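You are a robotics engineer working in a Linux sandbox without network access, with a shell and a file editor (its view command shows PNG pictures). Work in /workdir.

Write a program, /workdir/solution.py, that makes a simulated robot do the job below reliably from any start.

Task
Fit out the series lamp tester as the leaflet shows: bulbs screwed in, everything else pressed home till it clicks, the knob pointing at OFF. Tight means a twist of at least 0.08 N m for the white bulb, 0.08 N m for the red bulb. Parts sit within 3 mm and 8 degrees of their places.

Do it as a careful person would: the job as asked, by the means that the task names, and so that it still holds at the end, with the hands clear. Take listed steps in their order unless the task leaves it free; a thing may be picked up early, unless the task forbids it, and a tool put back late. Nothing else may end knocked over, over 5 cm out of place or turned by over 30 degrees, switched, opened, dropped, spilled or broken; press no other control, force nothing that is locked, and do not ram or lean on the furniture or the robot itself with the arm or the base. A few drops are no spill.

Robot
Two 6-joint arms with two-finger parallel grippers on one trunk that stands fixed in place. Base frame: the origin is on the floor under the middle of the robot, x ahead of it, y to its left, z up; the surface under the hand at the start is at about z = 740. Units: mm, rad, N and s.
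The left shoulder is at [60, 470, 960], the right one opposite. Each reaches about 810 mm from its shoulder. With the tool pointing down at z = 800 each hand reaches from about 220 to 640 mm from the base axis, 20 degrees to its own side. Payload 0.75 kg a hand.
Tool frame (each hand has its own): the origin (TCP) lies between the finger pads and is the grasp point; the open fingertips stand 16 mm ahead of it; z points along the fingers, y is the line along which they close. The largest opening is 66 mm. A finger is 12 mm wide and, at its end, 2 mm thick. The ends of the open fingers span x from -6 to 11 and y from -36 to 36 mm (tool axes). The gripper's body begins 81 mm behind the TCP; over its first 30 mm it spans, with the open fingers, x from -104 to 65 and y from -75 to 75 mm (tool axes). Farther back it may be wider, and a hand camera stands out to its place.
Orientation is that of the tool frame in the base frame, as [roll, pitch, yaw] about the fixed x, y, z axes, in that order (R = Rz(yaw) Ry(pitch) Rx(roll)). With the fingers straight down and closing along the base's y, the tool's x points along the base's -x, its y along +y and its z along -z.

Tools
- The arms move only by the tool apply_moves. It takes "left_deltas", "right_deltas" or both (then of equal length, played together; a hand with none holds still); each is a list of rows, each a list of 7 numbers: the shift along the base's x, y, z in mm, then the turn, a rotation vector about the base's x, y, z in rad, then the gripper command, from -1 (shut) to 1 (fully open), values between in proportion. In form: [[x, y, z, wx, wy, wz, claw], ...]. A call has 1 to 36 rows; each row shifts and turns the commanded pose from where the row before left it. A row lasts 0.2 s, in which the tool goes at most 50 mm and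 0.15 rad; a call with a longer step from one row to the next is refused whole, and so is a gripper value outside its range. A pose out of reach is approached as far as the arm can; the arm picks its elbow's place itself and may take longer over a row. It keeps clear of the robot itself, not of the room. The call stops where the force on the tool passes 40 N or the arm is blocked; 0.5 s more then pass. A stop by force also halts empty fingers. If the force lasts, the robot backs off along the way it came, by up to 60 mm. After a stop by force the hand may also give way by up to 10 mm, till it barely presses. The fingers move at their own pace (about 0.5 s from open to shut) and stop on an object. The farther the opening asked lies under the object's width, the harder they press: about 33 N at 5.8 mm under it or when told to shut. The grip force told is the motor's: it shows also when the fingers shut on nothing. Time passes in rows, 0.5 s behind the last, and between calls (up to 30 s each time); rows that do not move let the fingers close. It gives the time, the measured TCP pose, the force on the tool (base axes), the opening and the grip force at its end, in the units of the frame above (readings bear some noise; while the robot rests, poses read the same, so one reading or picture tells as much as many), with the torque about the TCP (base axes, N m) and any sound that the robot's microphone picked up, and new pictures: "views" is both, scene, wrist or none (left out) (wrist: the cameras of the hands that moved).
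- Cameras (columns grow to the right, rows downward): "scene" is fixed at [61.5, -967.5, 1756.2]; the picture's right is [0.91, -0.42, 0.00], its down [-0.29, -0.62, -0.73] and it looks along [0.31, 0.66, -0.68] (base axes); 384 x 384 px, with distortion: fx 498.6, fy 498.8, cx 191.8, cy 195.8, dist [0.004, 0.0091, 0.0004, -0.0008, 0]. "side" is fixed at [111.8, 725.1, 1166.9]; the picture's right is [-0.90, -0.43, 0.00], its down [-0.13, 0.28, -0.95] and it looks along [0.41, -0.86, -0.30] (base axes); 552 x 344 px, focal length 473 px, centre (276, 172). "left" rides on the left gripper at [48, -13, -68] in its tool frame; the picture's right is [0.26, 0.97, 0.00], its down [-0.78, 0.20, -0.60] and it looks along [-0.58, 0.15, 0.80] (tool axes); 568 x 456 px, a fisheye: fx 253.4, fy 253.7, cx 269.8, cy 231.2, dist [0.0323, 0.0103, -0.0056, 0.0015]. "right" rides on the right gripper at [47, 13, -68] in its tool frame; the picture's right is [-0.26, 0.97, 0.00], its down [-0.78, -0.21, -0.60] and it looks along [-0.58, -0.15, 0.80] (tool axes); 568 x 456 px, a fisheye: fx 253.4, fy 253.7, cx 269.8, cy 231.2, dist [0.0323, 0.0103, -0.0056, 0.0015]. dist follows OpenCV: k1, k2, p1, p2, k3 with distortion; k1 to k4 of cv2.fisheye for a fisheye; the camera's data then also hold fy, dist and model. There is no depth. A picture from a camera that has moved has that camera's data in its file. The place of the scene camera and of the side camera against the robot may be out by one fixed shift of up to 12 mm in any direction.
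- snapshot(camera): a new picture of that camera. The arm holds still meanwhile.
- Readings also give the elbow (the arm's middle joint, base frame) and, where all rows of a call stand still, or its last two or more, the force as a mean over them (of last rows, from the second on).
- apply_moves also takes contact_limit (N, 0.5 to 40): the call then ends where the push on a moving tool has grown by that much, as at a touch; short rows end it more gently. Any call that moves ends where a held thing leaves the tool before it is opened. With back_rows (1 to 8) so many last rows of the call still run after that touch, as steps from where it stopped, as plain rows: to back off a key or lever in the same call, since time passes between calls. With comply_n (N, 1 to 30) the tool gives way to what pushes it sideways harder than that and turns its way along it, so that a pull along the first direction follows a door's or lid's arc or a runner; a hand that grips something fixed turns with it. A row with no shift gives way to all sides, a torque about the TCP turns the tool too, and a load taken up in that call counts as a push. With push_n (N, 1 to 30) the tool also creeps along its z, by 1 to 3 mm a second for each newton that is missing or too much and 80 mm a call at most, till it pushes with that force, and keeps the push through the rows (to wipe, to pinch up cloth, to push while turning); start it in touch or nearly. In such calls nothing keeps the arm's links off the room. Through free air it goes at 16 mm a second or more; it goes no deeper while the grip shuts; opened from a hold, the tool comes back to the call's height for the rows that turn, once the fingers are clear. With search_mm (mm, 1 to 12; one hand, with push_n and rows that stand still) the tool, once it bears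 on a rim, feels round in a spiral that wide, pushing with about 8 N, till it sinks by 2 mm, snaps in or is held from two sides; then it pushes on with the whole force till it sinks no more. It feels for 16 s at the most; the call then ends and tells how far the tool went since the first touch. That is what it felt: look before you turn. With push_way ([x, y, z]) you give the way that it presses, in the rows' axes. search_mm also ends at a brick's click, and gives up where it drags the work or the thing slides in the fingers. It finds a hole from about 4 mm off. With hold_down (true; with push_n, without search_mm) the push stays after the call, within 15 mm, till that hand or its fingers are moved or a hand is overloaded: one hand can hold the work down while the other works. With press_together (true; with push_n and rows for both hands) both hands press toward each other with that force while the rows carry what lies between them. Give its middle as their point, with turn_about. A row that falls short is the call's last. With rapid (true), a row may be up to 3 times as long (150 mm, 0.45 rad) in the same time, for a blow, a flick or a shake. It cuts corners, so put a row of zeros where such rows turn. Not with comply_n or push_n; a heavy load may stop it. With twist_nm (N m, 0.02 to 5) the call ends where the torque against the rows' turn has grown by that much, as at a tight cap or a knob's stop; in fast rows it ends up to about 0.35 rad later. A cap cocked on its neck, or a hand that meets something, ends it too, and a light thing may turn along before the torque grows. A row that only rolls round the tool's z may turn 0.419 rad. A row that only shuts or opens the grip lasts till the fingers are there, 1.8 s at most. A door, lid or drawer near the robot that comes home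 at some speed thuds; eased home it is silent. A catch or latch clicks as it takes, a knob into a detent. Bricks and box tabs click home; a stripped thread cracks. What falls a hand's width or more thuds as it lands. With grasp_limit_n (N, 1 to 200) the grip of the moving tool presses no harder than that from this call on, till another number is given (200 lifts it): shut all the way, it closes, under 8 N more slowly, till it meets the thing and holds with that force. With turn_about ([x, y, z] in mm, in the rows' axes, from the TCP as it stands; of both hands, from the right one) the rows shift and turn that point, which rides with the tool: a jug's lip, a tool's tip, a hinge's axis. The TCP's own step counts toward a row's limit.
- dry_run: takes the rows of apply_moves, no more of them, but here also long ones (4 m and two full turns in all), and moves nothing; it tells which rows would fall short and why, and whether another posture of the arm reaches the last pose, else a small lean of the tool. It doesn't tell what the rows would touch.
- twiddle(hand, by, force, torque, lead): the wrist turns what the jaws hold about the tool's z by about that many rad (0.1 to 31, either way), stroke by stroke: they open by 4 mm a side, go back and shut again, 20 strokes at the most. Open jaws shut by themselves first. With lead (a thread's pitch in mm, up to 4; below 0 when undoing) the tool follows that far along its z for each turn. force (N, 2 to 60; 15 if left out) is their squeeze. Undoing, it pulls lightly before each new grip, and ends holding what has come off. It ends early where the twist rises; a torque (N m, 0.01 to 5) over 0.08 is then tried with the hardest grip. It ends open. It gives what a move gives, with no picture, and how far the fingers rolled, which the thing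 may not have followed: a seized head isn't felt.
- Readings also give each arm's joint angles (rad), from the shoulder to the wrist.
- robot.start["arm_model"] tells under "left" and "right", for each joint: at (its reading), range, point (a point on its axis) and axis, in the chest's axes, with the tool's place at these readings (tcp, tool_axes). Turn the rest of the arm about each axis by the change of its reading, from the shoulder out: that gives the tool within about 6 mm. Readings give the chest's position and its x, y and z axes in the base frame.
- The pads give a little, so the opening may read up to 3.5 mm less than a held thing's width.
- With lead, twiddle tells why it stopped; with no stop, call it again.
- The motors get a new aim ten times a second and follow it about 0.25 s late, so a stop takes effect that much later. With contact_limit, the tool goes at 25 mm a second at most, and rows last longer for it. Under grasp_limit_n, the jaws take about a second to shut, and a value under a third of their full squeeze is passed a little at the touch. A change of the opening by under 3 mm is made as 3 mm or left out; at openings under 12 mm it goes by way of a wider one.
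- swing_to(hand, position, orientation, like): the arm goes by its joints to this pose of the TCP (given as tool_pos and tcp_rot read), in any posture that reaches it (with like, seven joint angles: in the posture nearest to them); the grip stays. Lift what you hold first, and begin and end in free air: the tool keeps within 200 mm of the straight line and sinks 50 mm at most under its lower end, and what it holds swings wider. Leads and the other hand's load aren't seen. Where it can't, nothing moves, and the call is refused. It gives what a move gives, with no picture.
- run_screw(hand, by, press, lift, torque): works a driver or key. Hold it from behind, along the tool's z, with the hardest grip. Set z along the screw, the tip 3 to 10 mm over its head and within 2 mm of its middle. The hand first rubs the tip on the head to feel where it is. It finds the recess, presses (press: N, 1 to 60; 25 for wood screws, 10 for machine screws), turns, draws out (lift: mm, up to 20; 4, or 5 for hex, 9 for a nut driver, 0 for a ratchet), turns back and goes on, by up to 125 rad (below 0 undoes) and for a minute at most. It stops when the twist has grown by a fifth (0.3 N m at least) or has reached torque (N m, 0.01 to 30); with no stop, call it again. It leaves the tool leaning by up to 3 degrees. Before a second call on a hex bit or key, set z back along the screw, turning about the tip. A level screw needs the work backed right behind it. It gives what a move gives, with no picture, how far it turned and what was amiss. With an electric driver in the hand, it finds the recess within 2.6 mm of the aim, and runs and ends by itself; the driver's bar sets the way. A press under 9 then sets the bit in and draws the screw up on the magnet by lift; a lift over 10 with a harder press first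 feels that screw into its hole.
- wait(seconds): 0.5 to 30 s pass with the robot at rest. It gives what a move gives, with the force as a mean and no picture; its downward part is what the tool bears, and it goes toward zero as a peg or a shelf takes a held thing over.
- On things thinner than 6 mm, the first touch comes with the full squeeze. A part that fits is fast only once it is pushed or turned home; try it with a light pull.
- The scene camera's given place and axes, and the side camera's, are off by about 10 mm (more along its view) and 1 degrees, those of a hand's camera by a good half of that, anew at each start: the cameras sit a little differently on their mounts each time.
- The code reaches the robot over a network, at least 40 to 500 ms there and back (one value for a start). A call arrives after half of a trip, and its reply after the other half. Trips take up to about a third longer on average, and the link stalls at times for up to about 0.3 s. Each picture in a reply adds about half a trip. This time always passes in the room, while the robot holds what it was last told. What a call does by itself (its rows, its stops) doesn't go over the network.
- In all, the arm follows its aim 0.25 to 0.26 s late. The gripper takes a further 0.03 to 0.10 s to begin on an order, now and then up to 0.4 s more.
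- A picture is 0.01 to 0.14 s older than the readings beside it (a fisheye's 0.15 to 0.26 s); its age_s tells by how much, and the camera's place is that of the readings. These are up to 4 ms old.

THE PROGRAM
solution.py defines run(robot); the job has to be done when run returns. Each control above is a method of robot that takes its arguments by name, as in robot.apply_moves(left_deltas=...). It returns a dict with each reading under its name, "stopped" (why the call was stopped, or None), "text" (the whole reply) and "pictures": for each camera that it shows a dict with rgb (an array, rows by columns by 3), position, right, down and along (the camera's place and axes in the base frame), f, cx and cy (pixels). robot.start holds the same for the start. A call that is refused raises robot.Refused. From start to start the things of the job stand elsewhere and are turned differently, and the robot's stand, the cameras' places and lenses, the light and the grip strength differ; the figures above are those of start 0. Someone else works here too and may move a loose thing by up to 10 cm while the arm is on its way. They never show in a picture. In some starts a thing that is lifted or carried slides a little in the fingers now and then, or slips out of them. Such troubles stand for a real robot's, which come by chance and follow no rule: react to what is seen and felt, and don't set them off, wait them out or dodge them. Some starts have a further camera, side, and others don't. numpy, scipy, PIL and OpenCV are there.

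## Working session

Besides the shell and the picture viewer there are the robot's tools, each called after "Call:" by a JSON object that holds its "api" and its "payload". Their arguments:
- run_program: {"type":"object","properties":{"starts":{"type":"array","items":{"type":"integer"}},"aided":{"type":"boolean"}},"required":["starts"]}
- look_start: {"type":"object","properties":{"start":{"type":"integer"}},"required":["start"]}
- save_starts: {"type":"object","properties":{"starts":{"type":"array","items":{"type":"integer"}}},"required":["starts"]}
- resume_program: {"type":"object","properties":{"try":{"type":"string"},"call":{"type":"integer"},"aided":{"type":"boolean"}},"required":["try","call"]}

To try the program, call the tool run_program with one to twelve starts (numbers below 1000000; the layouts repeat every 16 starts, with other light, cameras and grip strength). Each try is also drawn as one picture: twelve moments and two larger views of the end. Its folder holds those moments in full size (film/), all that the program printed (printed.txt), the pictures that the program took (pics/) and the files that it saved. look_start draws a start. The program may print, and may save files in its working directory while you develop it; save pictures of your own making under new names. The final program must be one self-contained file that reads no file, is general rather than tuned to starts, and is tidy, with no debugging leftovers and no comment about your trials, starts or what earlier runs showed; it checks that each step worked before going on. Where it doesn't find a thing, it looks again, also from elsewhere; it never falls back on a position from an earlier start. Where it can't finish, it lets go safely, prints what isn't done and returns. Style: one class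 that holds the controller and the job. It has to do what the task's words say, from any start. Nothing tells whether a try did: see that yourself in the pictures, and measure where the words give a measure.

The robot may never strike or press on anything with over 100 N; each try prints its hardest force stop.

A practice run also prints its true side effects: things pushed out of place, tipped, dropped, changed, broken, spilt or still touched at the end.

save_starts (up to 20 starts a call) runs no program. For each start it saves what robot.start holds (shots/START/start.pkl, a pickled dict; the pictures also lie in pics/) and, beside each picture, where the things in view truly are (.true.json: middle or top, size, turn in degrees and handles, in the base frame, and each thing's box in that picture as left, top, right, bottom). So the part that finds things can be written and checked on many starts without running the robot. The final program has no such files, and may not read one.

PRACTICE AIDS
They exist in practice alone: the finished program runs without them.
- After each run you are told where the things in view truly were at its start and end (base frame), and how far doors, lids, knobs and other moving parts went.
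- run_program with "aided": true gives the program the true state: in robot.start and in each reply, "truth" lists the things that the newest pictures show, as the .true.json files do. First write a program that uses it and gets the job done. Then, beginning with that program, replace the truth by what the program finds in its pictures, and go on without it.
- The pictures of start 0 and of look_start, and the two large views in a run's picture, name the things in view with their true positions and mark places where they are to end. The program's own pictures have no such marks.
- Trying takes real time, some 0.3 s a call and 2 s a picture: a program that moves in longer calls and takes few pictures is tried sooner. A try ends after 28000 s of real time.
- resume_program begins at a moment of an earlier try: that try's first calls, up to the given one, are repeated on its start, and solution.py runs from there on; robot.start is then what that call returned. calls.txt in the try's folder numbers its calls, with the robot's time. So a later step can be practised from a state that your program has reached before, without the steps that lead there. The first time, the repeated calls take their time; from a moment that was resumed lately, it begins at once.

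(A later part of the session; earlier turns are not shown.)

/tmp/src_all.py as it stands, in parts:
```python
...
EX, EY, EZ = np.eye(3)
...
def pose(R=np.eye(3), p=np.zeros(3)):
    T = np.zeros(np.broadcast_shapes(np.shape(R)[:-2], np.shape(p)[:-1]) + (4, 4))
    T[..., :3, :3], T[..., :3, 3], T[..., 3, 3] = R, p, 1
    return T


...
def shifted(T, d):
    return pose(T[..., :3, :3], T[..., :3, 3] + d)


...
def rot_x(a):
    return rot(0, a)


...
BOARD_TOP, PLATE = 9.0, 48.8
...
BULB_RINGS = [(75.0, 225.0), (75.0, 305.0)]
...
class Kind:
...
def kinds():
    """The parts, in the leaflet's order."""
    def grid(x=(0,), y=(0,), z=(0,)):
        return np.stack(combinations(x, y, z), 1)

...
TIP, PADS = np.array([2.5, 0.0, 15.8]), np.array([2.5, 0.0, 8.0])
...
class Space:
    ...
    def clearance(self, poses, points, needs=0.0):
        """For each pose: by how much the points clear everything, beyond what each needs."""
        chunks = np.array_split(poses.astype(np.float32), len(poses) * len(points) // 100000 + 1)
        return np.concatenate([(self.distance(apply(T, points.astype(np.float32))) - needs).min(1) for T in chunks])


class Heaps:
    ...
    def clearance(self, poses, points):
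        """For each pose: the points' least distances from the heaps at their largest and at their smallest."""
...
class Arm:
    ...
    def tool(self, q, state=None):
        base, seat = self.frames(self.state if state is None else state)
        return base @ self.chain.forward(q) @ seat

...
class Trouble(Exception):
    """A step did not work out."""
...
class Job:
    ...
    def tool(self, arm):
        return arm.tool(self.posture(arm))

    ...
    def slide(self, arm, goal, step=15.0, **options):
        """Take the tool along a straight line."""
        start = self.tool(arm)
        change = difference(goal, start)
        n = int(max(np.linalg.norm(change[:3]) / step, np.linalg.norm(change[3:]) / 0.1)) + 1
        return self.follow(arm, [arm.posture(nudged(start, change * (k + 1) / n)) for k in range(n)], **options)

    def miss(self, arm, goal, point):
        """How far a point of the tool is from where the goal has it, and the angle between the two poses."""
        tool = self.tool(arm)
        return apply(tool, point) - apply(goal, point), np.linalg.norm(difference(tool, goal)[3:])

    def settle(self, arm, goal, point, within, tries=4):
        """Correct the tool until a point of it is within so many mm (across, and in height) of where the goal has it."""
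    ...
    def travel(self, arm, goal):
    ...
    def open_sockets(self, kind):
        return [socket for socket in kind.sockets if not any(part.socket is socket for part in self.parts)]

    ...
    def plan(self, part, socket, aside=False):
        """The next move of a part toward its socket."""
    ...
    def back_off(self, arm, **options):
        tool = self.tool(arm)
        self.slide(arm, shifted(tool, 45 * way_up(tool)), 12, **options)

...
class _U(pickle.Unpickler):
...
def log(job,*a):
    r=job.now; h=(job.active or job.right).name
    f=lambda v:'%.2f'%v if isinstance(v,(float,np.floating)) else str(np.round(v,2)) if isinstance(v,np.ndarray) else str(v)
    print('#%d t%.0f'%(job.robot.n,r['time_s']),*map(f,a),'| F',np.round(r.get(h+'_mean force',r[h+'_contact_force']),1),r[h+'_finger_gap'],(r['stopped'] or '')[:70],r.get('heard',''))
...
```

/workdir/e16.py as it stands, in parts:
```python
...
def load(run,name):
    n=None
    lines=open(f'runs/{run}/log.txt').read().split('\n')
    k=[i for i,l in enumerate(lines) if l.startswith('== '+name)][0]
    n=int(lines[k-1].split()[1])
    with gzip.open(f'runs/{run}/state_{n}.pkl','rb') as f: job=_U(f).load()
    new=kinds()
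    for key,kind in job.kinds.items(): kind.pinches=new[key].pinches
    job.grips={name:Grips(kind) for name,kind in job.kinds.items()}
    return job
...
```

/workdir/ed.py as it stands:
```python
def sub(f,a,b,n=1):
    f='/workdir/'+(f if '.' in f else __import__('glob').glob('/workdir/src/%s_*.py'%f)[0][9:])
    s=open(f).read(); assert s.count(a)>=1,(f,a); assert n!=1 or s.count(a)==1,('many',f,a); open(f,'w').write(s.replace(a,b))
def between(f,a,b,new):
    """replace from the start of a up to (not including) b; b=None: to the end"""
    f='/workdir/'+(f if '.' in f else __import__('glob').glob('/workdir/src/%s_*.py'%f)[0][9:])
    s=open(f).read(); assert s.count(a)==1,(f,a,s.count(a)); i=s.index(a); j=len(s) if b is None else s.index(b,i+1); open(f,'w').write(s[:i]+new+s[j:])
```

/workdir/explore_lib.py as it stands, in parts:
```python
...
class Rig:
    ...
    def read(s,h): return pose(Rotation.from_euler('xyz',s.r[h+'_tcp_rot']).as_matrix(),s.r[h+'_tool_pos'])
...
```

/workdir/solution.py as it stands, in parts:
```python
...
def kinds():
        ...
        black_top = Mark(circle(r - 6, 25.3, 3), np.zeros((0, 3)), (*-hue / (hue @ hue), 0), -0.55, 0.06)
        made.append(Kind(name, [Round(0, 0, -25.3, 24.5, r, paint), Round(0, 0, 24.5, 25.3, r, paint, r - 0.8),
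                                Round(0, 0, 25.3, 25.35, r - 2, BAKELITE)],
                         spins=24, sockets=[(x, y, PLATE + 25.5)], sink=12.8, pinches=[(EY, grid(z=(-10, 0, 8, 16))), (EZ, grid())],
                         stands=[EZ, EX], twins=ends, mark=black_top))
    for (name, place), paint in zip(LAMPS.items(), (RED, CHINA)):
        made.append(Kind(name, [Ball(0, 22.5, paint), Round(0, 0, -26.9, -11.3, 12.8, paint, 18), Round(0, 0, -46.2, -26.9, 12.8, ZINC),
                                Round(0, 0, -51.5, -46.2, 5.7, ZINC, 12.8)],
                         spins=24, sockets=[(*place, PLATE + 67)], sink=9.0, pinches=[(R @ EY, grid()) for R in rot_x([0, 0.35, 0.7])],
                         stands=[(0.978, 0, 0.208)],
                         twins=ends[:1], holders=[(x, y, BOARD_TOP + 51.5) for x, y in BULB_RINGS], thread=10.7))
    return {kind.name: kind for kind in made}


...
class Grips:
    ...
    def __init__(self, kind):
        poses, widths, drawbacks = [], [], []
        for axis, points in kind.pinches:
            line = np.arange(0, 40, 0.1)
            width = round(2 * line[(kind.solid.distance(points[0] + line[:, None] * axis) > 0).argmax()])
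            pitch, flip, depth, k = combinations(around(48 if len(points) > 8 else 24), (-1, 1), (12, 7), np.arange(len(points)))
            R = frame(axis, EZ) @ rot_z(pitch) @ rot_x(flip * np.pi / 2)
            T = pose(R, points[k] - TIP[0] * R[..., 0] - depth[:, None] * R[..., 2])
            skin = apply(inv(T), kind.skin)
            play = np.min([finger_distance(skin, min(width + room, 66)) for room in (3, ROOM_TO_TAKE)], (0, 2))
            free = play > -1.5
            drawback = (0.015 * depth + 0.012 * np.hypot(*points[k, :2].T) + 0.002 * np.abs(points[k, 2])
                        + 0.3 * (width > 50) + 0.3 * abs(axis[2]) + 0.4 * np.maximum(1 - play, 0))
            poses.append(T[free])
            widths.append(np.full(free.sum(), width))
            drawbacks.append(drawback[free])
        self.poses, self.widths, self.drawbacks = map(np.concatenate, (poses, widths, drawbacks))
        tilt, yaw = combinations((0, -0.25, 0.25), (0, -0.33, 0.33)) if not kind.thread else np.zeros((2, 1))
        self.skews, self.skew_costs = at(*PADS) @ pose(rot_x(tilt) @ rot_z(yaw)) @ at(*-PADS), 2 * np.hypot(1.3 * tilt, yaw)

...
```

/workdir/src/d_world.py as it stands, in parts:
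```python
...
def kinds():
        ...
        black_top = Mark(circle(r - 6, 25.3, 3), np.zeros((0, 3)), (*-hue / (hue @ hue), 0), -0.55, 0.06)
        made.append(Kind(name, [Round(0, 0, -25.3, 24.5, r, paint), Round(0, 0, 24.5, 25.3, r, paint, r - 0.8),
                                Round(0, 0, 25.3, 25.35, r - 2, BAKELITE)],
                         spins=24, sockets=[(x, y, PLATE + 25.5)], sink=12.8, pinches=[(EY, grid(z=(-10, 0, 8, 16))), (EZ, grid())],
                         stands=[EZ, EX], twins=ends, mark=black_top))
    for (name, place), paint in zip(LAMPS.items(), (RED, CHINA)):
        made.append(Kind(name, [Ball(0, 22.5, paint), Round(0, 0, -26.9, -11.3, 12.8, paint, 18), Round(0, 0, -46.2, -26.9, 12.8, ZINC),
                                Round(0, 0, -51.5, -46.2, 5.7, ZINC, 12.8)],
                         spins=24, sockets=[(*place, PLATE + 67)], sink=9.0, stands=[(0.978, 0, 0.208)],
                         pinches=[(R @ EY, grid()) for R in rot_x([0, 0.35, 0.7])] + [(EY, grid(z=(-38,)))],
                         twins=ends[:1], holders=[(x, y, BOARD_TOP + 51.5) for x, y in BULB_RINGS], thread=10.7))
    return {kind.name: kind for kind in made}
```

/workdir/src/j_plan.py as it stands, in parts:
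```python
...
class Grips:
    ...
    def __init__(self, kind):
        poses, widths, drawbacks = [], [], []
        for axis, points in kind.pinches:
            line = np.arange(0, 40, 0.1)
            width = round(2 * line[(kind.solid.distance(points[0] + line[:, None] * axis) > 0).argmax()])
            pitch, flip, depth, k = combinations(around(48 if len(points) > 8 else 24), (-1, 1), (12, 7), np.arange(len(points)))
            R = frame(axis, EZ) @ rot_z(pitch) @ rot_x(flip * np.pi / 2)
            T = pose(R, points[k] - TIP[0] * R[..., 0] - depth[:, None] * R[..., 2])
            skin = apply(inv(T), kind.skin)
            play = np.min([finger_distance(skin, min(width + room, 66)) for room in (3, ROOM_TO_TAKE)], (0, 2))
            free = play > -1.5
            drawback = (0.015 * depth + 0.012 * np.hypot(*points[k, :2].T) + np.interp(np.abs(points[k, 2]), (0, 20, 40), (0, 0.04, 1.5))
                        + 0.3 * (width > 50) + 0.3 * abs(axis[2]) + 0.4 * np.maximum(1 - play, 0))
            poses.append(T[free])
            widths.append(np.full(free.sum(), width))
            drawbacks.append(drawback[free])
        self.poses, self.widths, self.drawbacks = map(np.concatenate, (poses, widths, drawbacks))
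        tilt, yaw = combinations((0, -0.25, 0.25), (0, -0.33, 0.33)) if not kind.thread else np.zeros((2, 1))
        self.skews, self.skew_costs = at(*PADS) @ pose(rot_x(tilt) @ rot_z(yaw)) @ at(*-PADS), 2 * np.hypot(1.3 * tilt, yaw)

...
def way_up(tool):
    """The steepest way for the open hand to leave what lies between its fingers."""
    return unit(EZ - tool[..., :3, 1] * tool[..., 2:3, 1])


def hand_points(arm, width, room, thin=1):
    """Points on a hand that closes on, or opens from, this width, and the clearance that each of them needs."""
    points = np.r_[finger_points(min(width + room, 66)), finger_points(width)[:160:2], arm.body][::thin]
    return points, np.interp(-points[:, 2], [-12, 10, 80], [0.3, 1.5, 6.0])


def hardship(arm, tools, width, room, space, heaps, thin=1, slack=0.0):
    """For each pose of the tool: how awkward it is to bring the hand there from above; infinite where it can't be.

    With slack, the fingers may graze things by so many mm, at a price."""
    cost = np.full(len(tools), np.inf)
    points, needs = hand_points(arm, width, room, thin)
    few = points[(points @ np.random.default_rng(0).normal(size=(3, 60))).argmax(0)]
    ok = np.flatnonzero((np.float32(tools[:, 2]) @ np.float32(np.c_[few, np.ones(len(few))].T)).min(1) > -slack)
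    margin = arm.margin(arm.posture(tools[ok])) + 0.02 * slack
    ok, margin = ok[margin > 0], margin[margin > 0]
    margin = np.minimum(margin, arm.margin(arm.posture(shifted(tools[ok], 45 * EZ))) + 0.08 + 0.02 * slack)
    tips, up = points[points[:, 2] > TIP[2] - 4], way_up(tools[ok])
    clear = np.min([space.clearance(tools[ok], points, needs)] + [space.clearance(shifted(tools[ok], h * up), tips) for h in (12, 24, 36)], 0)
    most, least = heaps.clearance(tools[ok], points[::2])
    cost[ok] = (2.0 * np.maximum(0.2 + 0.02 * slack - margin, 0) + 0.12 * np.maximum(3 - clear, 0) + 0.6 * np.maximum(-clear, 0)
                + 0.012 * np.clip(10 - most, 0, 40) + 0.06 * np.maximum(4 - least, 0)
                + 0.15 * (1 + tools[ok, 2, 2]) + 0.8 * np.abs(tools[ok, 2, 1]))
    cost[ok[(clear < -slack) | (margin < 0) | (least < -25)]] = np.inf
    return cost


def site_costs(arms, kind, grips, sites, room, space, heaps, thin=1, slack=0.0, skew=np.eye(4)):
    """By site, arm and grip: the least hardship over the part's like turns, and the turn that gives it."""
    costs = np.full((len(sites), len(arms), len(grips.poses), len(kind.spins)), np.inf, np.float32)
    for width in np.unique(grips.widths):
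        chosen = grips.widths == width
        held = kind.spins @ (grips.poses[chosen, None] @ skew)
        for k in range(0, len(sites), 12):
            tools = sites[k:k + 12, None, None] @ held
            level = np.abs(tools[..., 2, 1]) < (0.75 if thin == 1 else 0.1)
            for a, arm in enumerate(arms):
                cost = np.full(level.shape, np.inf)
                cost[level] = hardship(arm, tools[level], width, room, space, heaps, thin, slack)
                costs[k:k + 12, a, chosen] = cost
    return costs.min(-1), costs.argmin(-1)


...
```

```bash
cd /workdir && python3 - <<'EOF'
from ed import *
sub('d','''spins=24, sockets=[(*place, PLATE + 67)], sink=9.0, stands=[(0.978, 0, 0.208)],
                         pinches=[(R @ EY, grid()) for R in rot_x([0, 0.35, 0.7])] + [(EY, grid(z=(-38,)))],
                         twins=ends[:1], holders=[(x, y, BOARD_TOP + 51.5) for x, y in BULB_RINGS], thread=10.7))
''','''spins=24, sockets=[(*place, PLATE + 67)], sink=9.0, pinches=[(R @ EY, grid()) for R in rot_x([0, 0.35, 0.7])],
                         stands=[(0.978, 0, 0.208)], twins=ends[:1], holders=[(x, y, BOARD_TOP + 51.5) for x, y in BULB_RINGS],
                         thread=10.7))
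''')
sub('j','''np.interp(np.abs(points[k, 2]), (0, 20, 40), (0, 0.04, 1.5))''','''0.002 * np.abs(points[k, 2])''')
EOF
for f in runs/02[456]_start*/log.txt runs/03[0358]_start*/log.txt; do awk -v r=${f:5:11} '/^== /{k=$2} /TROUBLE it is no longer|TROUBLE the fingers did not close|TROUBLE it didn.t find|put down anyhow/{s=$0; sub(/.*TROUBLE:? /,"",s); sub(/ \|.*/,"",s); printf "%s:%s%s:%s\n", s, r,$1,k}' $f; done | sed 's/_start/_/' | sort | awk -F: '{if($1!=l){printf "\n%s: ",$1; l=$1} printf "%s:%s ",$2,$3}'
```

```text
it didn't find its socket: 024_37#505:green 024_37#618:blue 025_35#122:lens 025_40#225:link 025_41#107:lens 025_42#281:link 026_18#410:fuse 026_44#544:blue 026_47#150:knob 026_47#317:link 026_47#512:green 030_51#120:lens 030_52#145:knob 030_53#424:green 030_53#467:green 033_62#441:fuse 
it is no longer where it was: 024_37#247:link 025_35#470:fuse 025_38#293:fuse 025_38#302:fuse 025_40#461:green 026_18#542:yellow 026_45#326:fuse 026_45#333:fuse 030_51#82:lens 030_51#89:lens 038_91#101:lens 
put down anyhow: 024_33#313:fuse 025_38#354:fuse 026_18#86:lens 030_54#330:fuse 035_66#89:lens 035_70#347:fuse 
the fingers did not close on it: 024_37#272:link 025_34#498:fuse 025_35#90:lens 025_40#352:fuse 025_43#294:link 026_43#299:link 026_59#298:link 033_60#280:link 035_66#361:fuse 035_66#376:fuse 038_91#332:link 038_91#343:link 
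```

```bash
cd /workdir && grep -n "settle(" src/*.py | grep -v settled | cut -c1-150; python3 - <<'EOF'
from ed import *
between('m','    def settle(self','    def travel(self','''    def settle(self, arm, goal, point, within, tries=4):
        """Correct the tool until a point of it is within so many mm (across, and in height) of its goal, or it bears on something."""
        for tried in range(tries + 1):
            off, angle = self.miss(arm, goal, point)
            bears = self.now["stopped"] or self.now[arm.name + "_contact_force"][2] > 10
            if bears and np.linalg.norm(off) > 5:
                self.back_off(arm)
                raise Trouble("the hand met something")
            if bears or tried == tries or np.hypot(*off[:2]) < within[0] and abs(off[2]) < within[1] and angle < 0.025:
                return
            self.slide(arm, goal, still=2)

''')
EOF
cat > e20.py <<'EOF'
"""plan costs at every checkpoint, with and without the check of the way down"""
from e16 import *
import dev
new=dev.hardship
src=open('/workdir/src_bak12/j_plan.py').read(); src=src[src.index('def hardship'):src.index('def site_costs')]
ns=dict(vars(dev)); exec(src,ns); old=ns['hardship']
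for run in sys.argv[1:]:
    lines=open(f'runs/{run}/log.txt').read().split('\n'); out=[]
    for i,l in enumerate(lines):
        if l.startswith('== '):
            with gzip.open(f'runs/{run}/state_{int(lines[i-1].split()[1])}.pkl','rb') as f: job=_U(f).load()
            kind=[k for k in job.kinds.values() if l[3:].startswith(k.name)][0]; socket=job.open_sockets(kind)[0]
            for part in [p for p in job.parts if p.kind is kind and p.socket is None]:
                c=[]
                for h in (old,new):
                    dev.hardship=h; c.append(job.plan(part,socket).cost)
                if abs(c[0]-c[1])>0.1: out.append('%s %.2f>%.2f'%(kind.name[:5],*c))
    print(run,'; '.join(out),flush=True)
EOF
(python3 e20.py 035_start64 035_start65 035_start66 035_start67 035_start68 038_start91 035_start69 033_start60 > v/a.txt &  python3 e20.py 035_start70 035_start71 033_start56 033_start57 033_start74 033_start63 033_start61 033_start62 > v/b.txt; wait); cat v/a.txt v/b.txt
```

```text
src/m_job.py:151:    def settle(self, arm, goal, point, within, tries=4):
src/o_take.py:75:        self.settle(arm, shifted(tool, 20 * up), TIP, (1.5, 4), 2)
src/o_take.py:77:        self.settle(arm, tool, TIP, (1.5, 1.5))
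src/p_fit.py:21:        self.settle(arm, self.carrying(arm, site, kind.sink + 4), foot, (1.5, 3), 2)
src/p_fit.py:96:        self.settle(arm, shifted(tool, (proud + 7) * EZ), tip, (1.2, 3), 3)
src/p_fit.py:126:        self.settle(arm, tools[0], PADS, (1.5, 2), 2)Traceback (most recent call last):
  File "/workdir/e20.py", line 11, in <module>
    with gzip.open(f'runs/{run}/state_{int(lines[i-1].split()[1])}.pkl','rb') as f: job=_U(f).load()
                                                                                        ^^
NameError: name '_U' is not defined
Traceback (most recent call last):
  File "/workdir/e20.py", line 11, in <module>
    with gzip.open(f'runs/{run}/state_{int(lines[i-1].split()[1])}.pkl','rb') as f: job=_U(f).load()
                                                                                        ^^
NameError: name '_U' is not defined
```

```bash
cd /workdir && sed -i 's/^import dev$/import dev\nfrom dev import _U/' e20.py; (python3 e20.py 035_start64 035_start65 035_start66 035_start67 035_start68 038_start91 035_start69 033_start60 > v/a.txt &  python3 e20.py 035_start70 035_start71 033_start56 033_start57 033_start74 033_start63 033_start61 033_start62 > v/b.txt; wait); cat v/a.txt v/b.txt
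```

```text
035_start64 
035_start65 
035_start66 
035_start67 
035_start68 
038_start91 
035_start69 
033_start60 
035_start70 
035_start71 
033_start56 
033_start57 
033_start74 
033_start63 
033_start61 
033_start62 
```

```bash
cd /workdir && cat > e21.py <<'EOF'
from e16 import *
import dev
from dev import _U
new=dev.hardship
src=open('/workdir/src_bak12/j_plan.py').read(); src=src[src.index('def hardship'):src.index('def site_costs')]
ns=dict(vars(dev)); exec(src,ns); old=ns['hardship']
st=max(k for k in (int(f.split('_')[-1][:-4]) for f in glob.glob('runs/038_start91/state_*.pkl')) if k<250)
with gzip.open(f'runs/038_start91/state_{st}.pkl','rb') as f: job=_U(f).load()
kind=job.kinds['link']; part=[p for p in job.parts if p.kind is kind and p.socket is None][0]; print(part.middle)
for h in (old,new):
    dev.hardship=h; t=time.time(); plan=job.plan(part,kind.sockets[2]); tool=part.pose@plan.held@plan.skew; w=job.grips['link'].widths[plan.grip]
    pts,needs=hand_points(plan.arm,w,13); up=way_up(tool)
    print('%.2f %.1fs'%(plan.cost,time.time()-t),tool[:3,2],tool[:3,1],w,np.array([job.space.clearance(shifted(tool,h*up)[None],pts)[0] for h in range(0,48,4)]).round(1))
    print('   tips',np.array([job.space.clearance(shifted(tool,h*up)[None],pts[pts[:,2]>TIP[2]-4])[0] for h in range(0,48,4)]).round(1))
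EOF
python3 e21.py
```

```text
[ 101.4  -330.77   14.37]
4.04 2.0s [ 0.64 -0.29 -0.71] [0.44 0.9  0.04] 33 [ 0.3  4.3  7.3 10.  12.7 15.7 18.9 22.1 24.  24.  24.  24. ]
   tips [ 0.3  4.3  8.3 12.3 13.8 16.  19.  22.1 24.  24.  24.  24. ]
4.04 2.1s [ 0.64 -0.29 -0.71] [0.44 0.9  0.04] 33 [ 0.3  4.3  7.3 10.  12.7 15.7 18.9 22.1 24.  24.  24.  24. ]
   tips [ 0.3  4.3  8.3 12.3 13.8 16.  19.  22.1 24.  24.  24.  24. ]
```

```bash
cd /workdir; ls; cat e21.py; cat build.sh
```

```text
__pycache__
b1.py
b2.py
b3.py
build.sh
c1.py
c2.py
c3.py
c4.py
c5.py
c6.py
c7.py
c8.py
c9.py
d1.py
dev.py
e1.py
e10.py
e11.py
e12.py
e13.py
e14.py
e15.py
e16.py
e17.py
e18.py
e19.py
e2.py
e20.py
e21.py
e3.py
e4.py
e5.py
e6.py
e7.py
e8.py
e9.py
ed.py
exp10.py
exp11.py
exp12.py
exp13.py
exp14.py
exp15.py
exp16.py
exp2.py
exp3.py
exp4.py
exp5.py
exp6.py
exp7.py
exp8.py
exp9.py
explore_lib.py
final_036.py
fitbench.py
fitfinger.py
fitpaints.py
fitparts.py
full.py
lg.sh
lint.py
m1.py
mon.py
pics
rp.py
runs
sfm.py
shots
solution.py
src
src_bak10
src_bak11
src_bak12
src_bak5
src_bak6
src_bak7
src_bak8
src_bak9
start0
surv.py
surv2.py
survey.py
t1.py
t10.py
t11.py
t12.py
t13.py
t14.py
t15.py
t16.py
t17.py
t18.py
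t19.py
t2.py
t20.py
t21.py
t22.py
t23.py
t24.py
t25.py
t26.py
t27.py
t28.py
t29.py
t3.py
t30.py
t31.py
t32.py
t33.py
t34.py
t35.py
t4.py
t5.py
t6.py
t7.py
t8.py
t9.py
tap.py
u1.py
u2.py
u3.py
u4.py
u5.py
u6.py
u7.py
u8.py
u9.py
v
w1.py
w2.py
w3.py
x1.py
x2.py
x3.py
x4.py
x5.py
x6.py
y1.py
y2.py
y3.py
y4.py
y5.py
z1.py
z2.py
z3.py
z4.py
z5.py
z6.py
z7.py
z8.py
z9.py
from e16 import *
import dev
from dev import _U
new=dev.hardship
src=open('/workdir/src_bak12/j_plan.py').read(); src=src[src.index('def hardship'):src.index('def site_costs')]
ns=dict(vars(dev)); exec(src,ns); old=ns['hardship']
st=max(k for k in (int(f.split('_')[-1][:-4]) for f in glob.glob('runs/038_start91/state_*.pkl')) if k<250)
with gzip.open(f'runs/038_start91/state_{st}.pkl','rb') as f: job=_U(f).load()
kind=job.kinds['link']; part=[p for p in job.parts if p.kind is kind and p.socket is None][0]; print(part.middle)
for h in (old,new):
    dev.hardship=h; t=time.time(); plan=job.plan(part,kind.sockets[2]); tool=part.pose@plan.held@plan.skew; w=job.grips['link'].widths[plan.grip]
    pts,needs=hand_points(plan.arm,w,13); up=way_up(tool)
    print('%.2f %.1fs'%(plan.cost,time.time()-t),tool[:3,2],tool[:3,1],w,np.array([job.space.clearance(shifted(tool,h*up)[None],pts)[0] for h in range(0,48,4)]).round(1))
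    print('   tips',np.array([job.space.clearance(shifted(tool,h*up)[None],pts[pts[:,2]>TIP[2]-4])[0] for h in range(0,48,4)]).round(1))
#!/bin/bash
# build.sh [tail]: with a tail, the dev build (src + tap + tail); without, the final program
cd /workdir
if [ -n "$1" ]; then cat src/[a-y]_*.py tap.py $1 > solution.py
else cat src/[a-z]_*.py | grep -v '#DBG' | sed 's/#REAL //; s/except Trouble as trouble:  #ANON/except Trouble:/' > solution.py; fi
python3 -m py_compile solution.py && wc -l solution.py
```

```bash
cd /workdir; diff -r src_bak12 src; wc -l src/* final_036.py
```

```text
diff -r src_bak12/d_world.py src/d_world.py
147,148c147,148
<                          stands=[(0.978, 0, 0.208)],
<                          twins=ends[:1], holders=[(x, y, BOARD_TOP + 51.5) for x, y in BULB_RINGS], thread=10.7))
---
>                          stands=[(0.978, 0, 0.208)], twins=ends[:1], holders=[(x, y, BOARD_TOP + 51.5) for x, y in BULB_RINGS],
>                          thread=10.7))
diff -r src_bak12/j_plan.py src/j_plan.py
41c41
<     return unit(EZ - tool[:3, 1] * tool[2, 1])
---
>     return unit(EZ - tool[..., :3, 1] * tool[..., 2:3, 1])
61c61,62
<     clear = space.clearance(tools[ok], points, needs)
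---
>     tips, up = points[points[:, 2] > TIP[2] - 4], way_up(tools[ok])
>     clear = np.min([space.clearance(tools[ok], points, needs)] + [space.clearance(shifted(tools[ok], h * up), tips) for h in (12, 24, 36)], 0)
diff -r src_bak12/m_job.py src/m_job.py
152,153c152,153
<         """Correct the tool until a point of it is within so many mm (across, and in height) of where the goal has it."""
<         for _ in range(tries):
---
>         """Correct the tool until a point of it is within so many mm (across, and in height) of its goal, or it bears on something."""
>         for tried in range(tries + 1):
155,156c155,160
<             if np.hypot(*off[:2]) < within[0] and abs(off[2]) < within[1] and angle < 0.025:
<                 return True
---
>             bears = self.now["stopped"] or self.now[arm.name + "_contact_force"][2] > 10
>             if bears and np.linalg.norm(off) > 5:
>                 self.back_off(arm)
>                 raise Trouble("the hand met something")
>             if bears or tried == tries or np.hypot(*off[:2]) < within[0] and abs(off[2]) < within[1] and angle < 0.025:
>                 return
158d161
<         return False
   157 src/a_kin.py
    33 src/b_cam.py
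   196 src/c_shapes.py
   149 src/d_world.py
    71 src/e_hand.py
   245 src/f_vision.py
   349 src/g_find.py
    96 src/h_space.py
    87 src/i_arm.py
   111 src/j_plan.py
   256 src/m_job.py
   168 src/n_know.py
   195 src/o_take.py
   298 src/p_fit.py
     4 src/z_run.py
  2384 final_036.py
  4799 total
```

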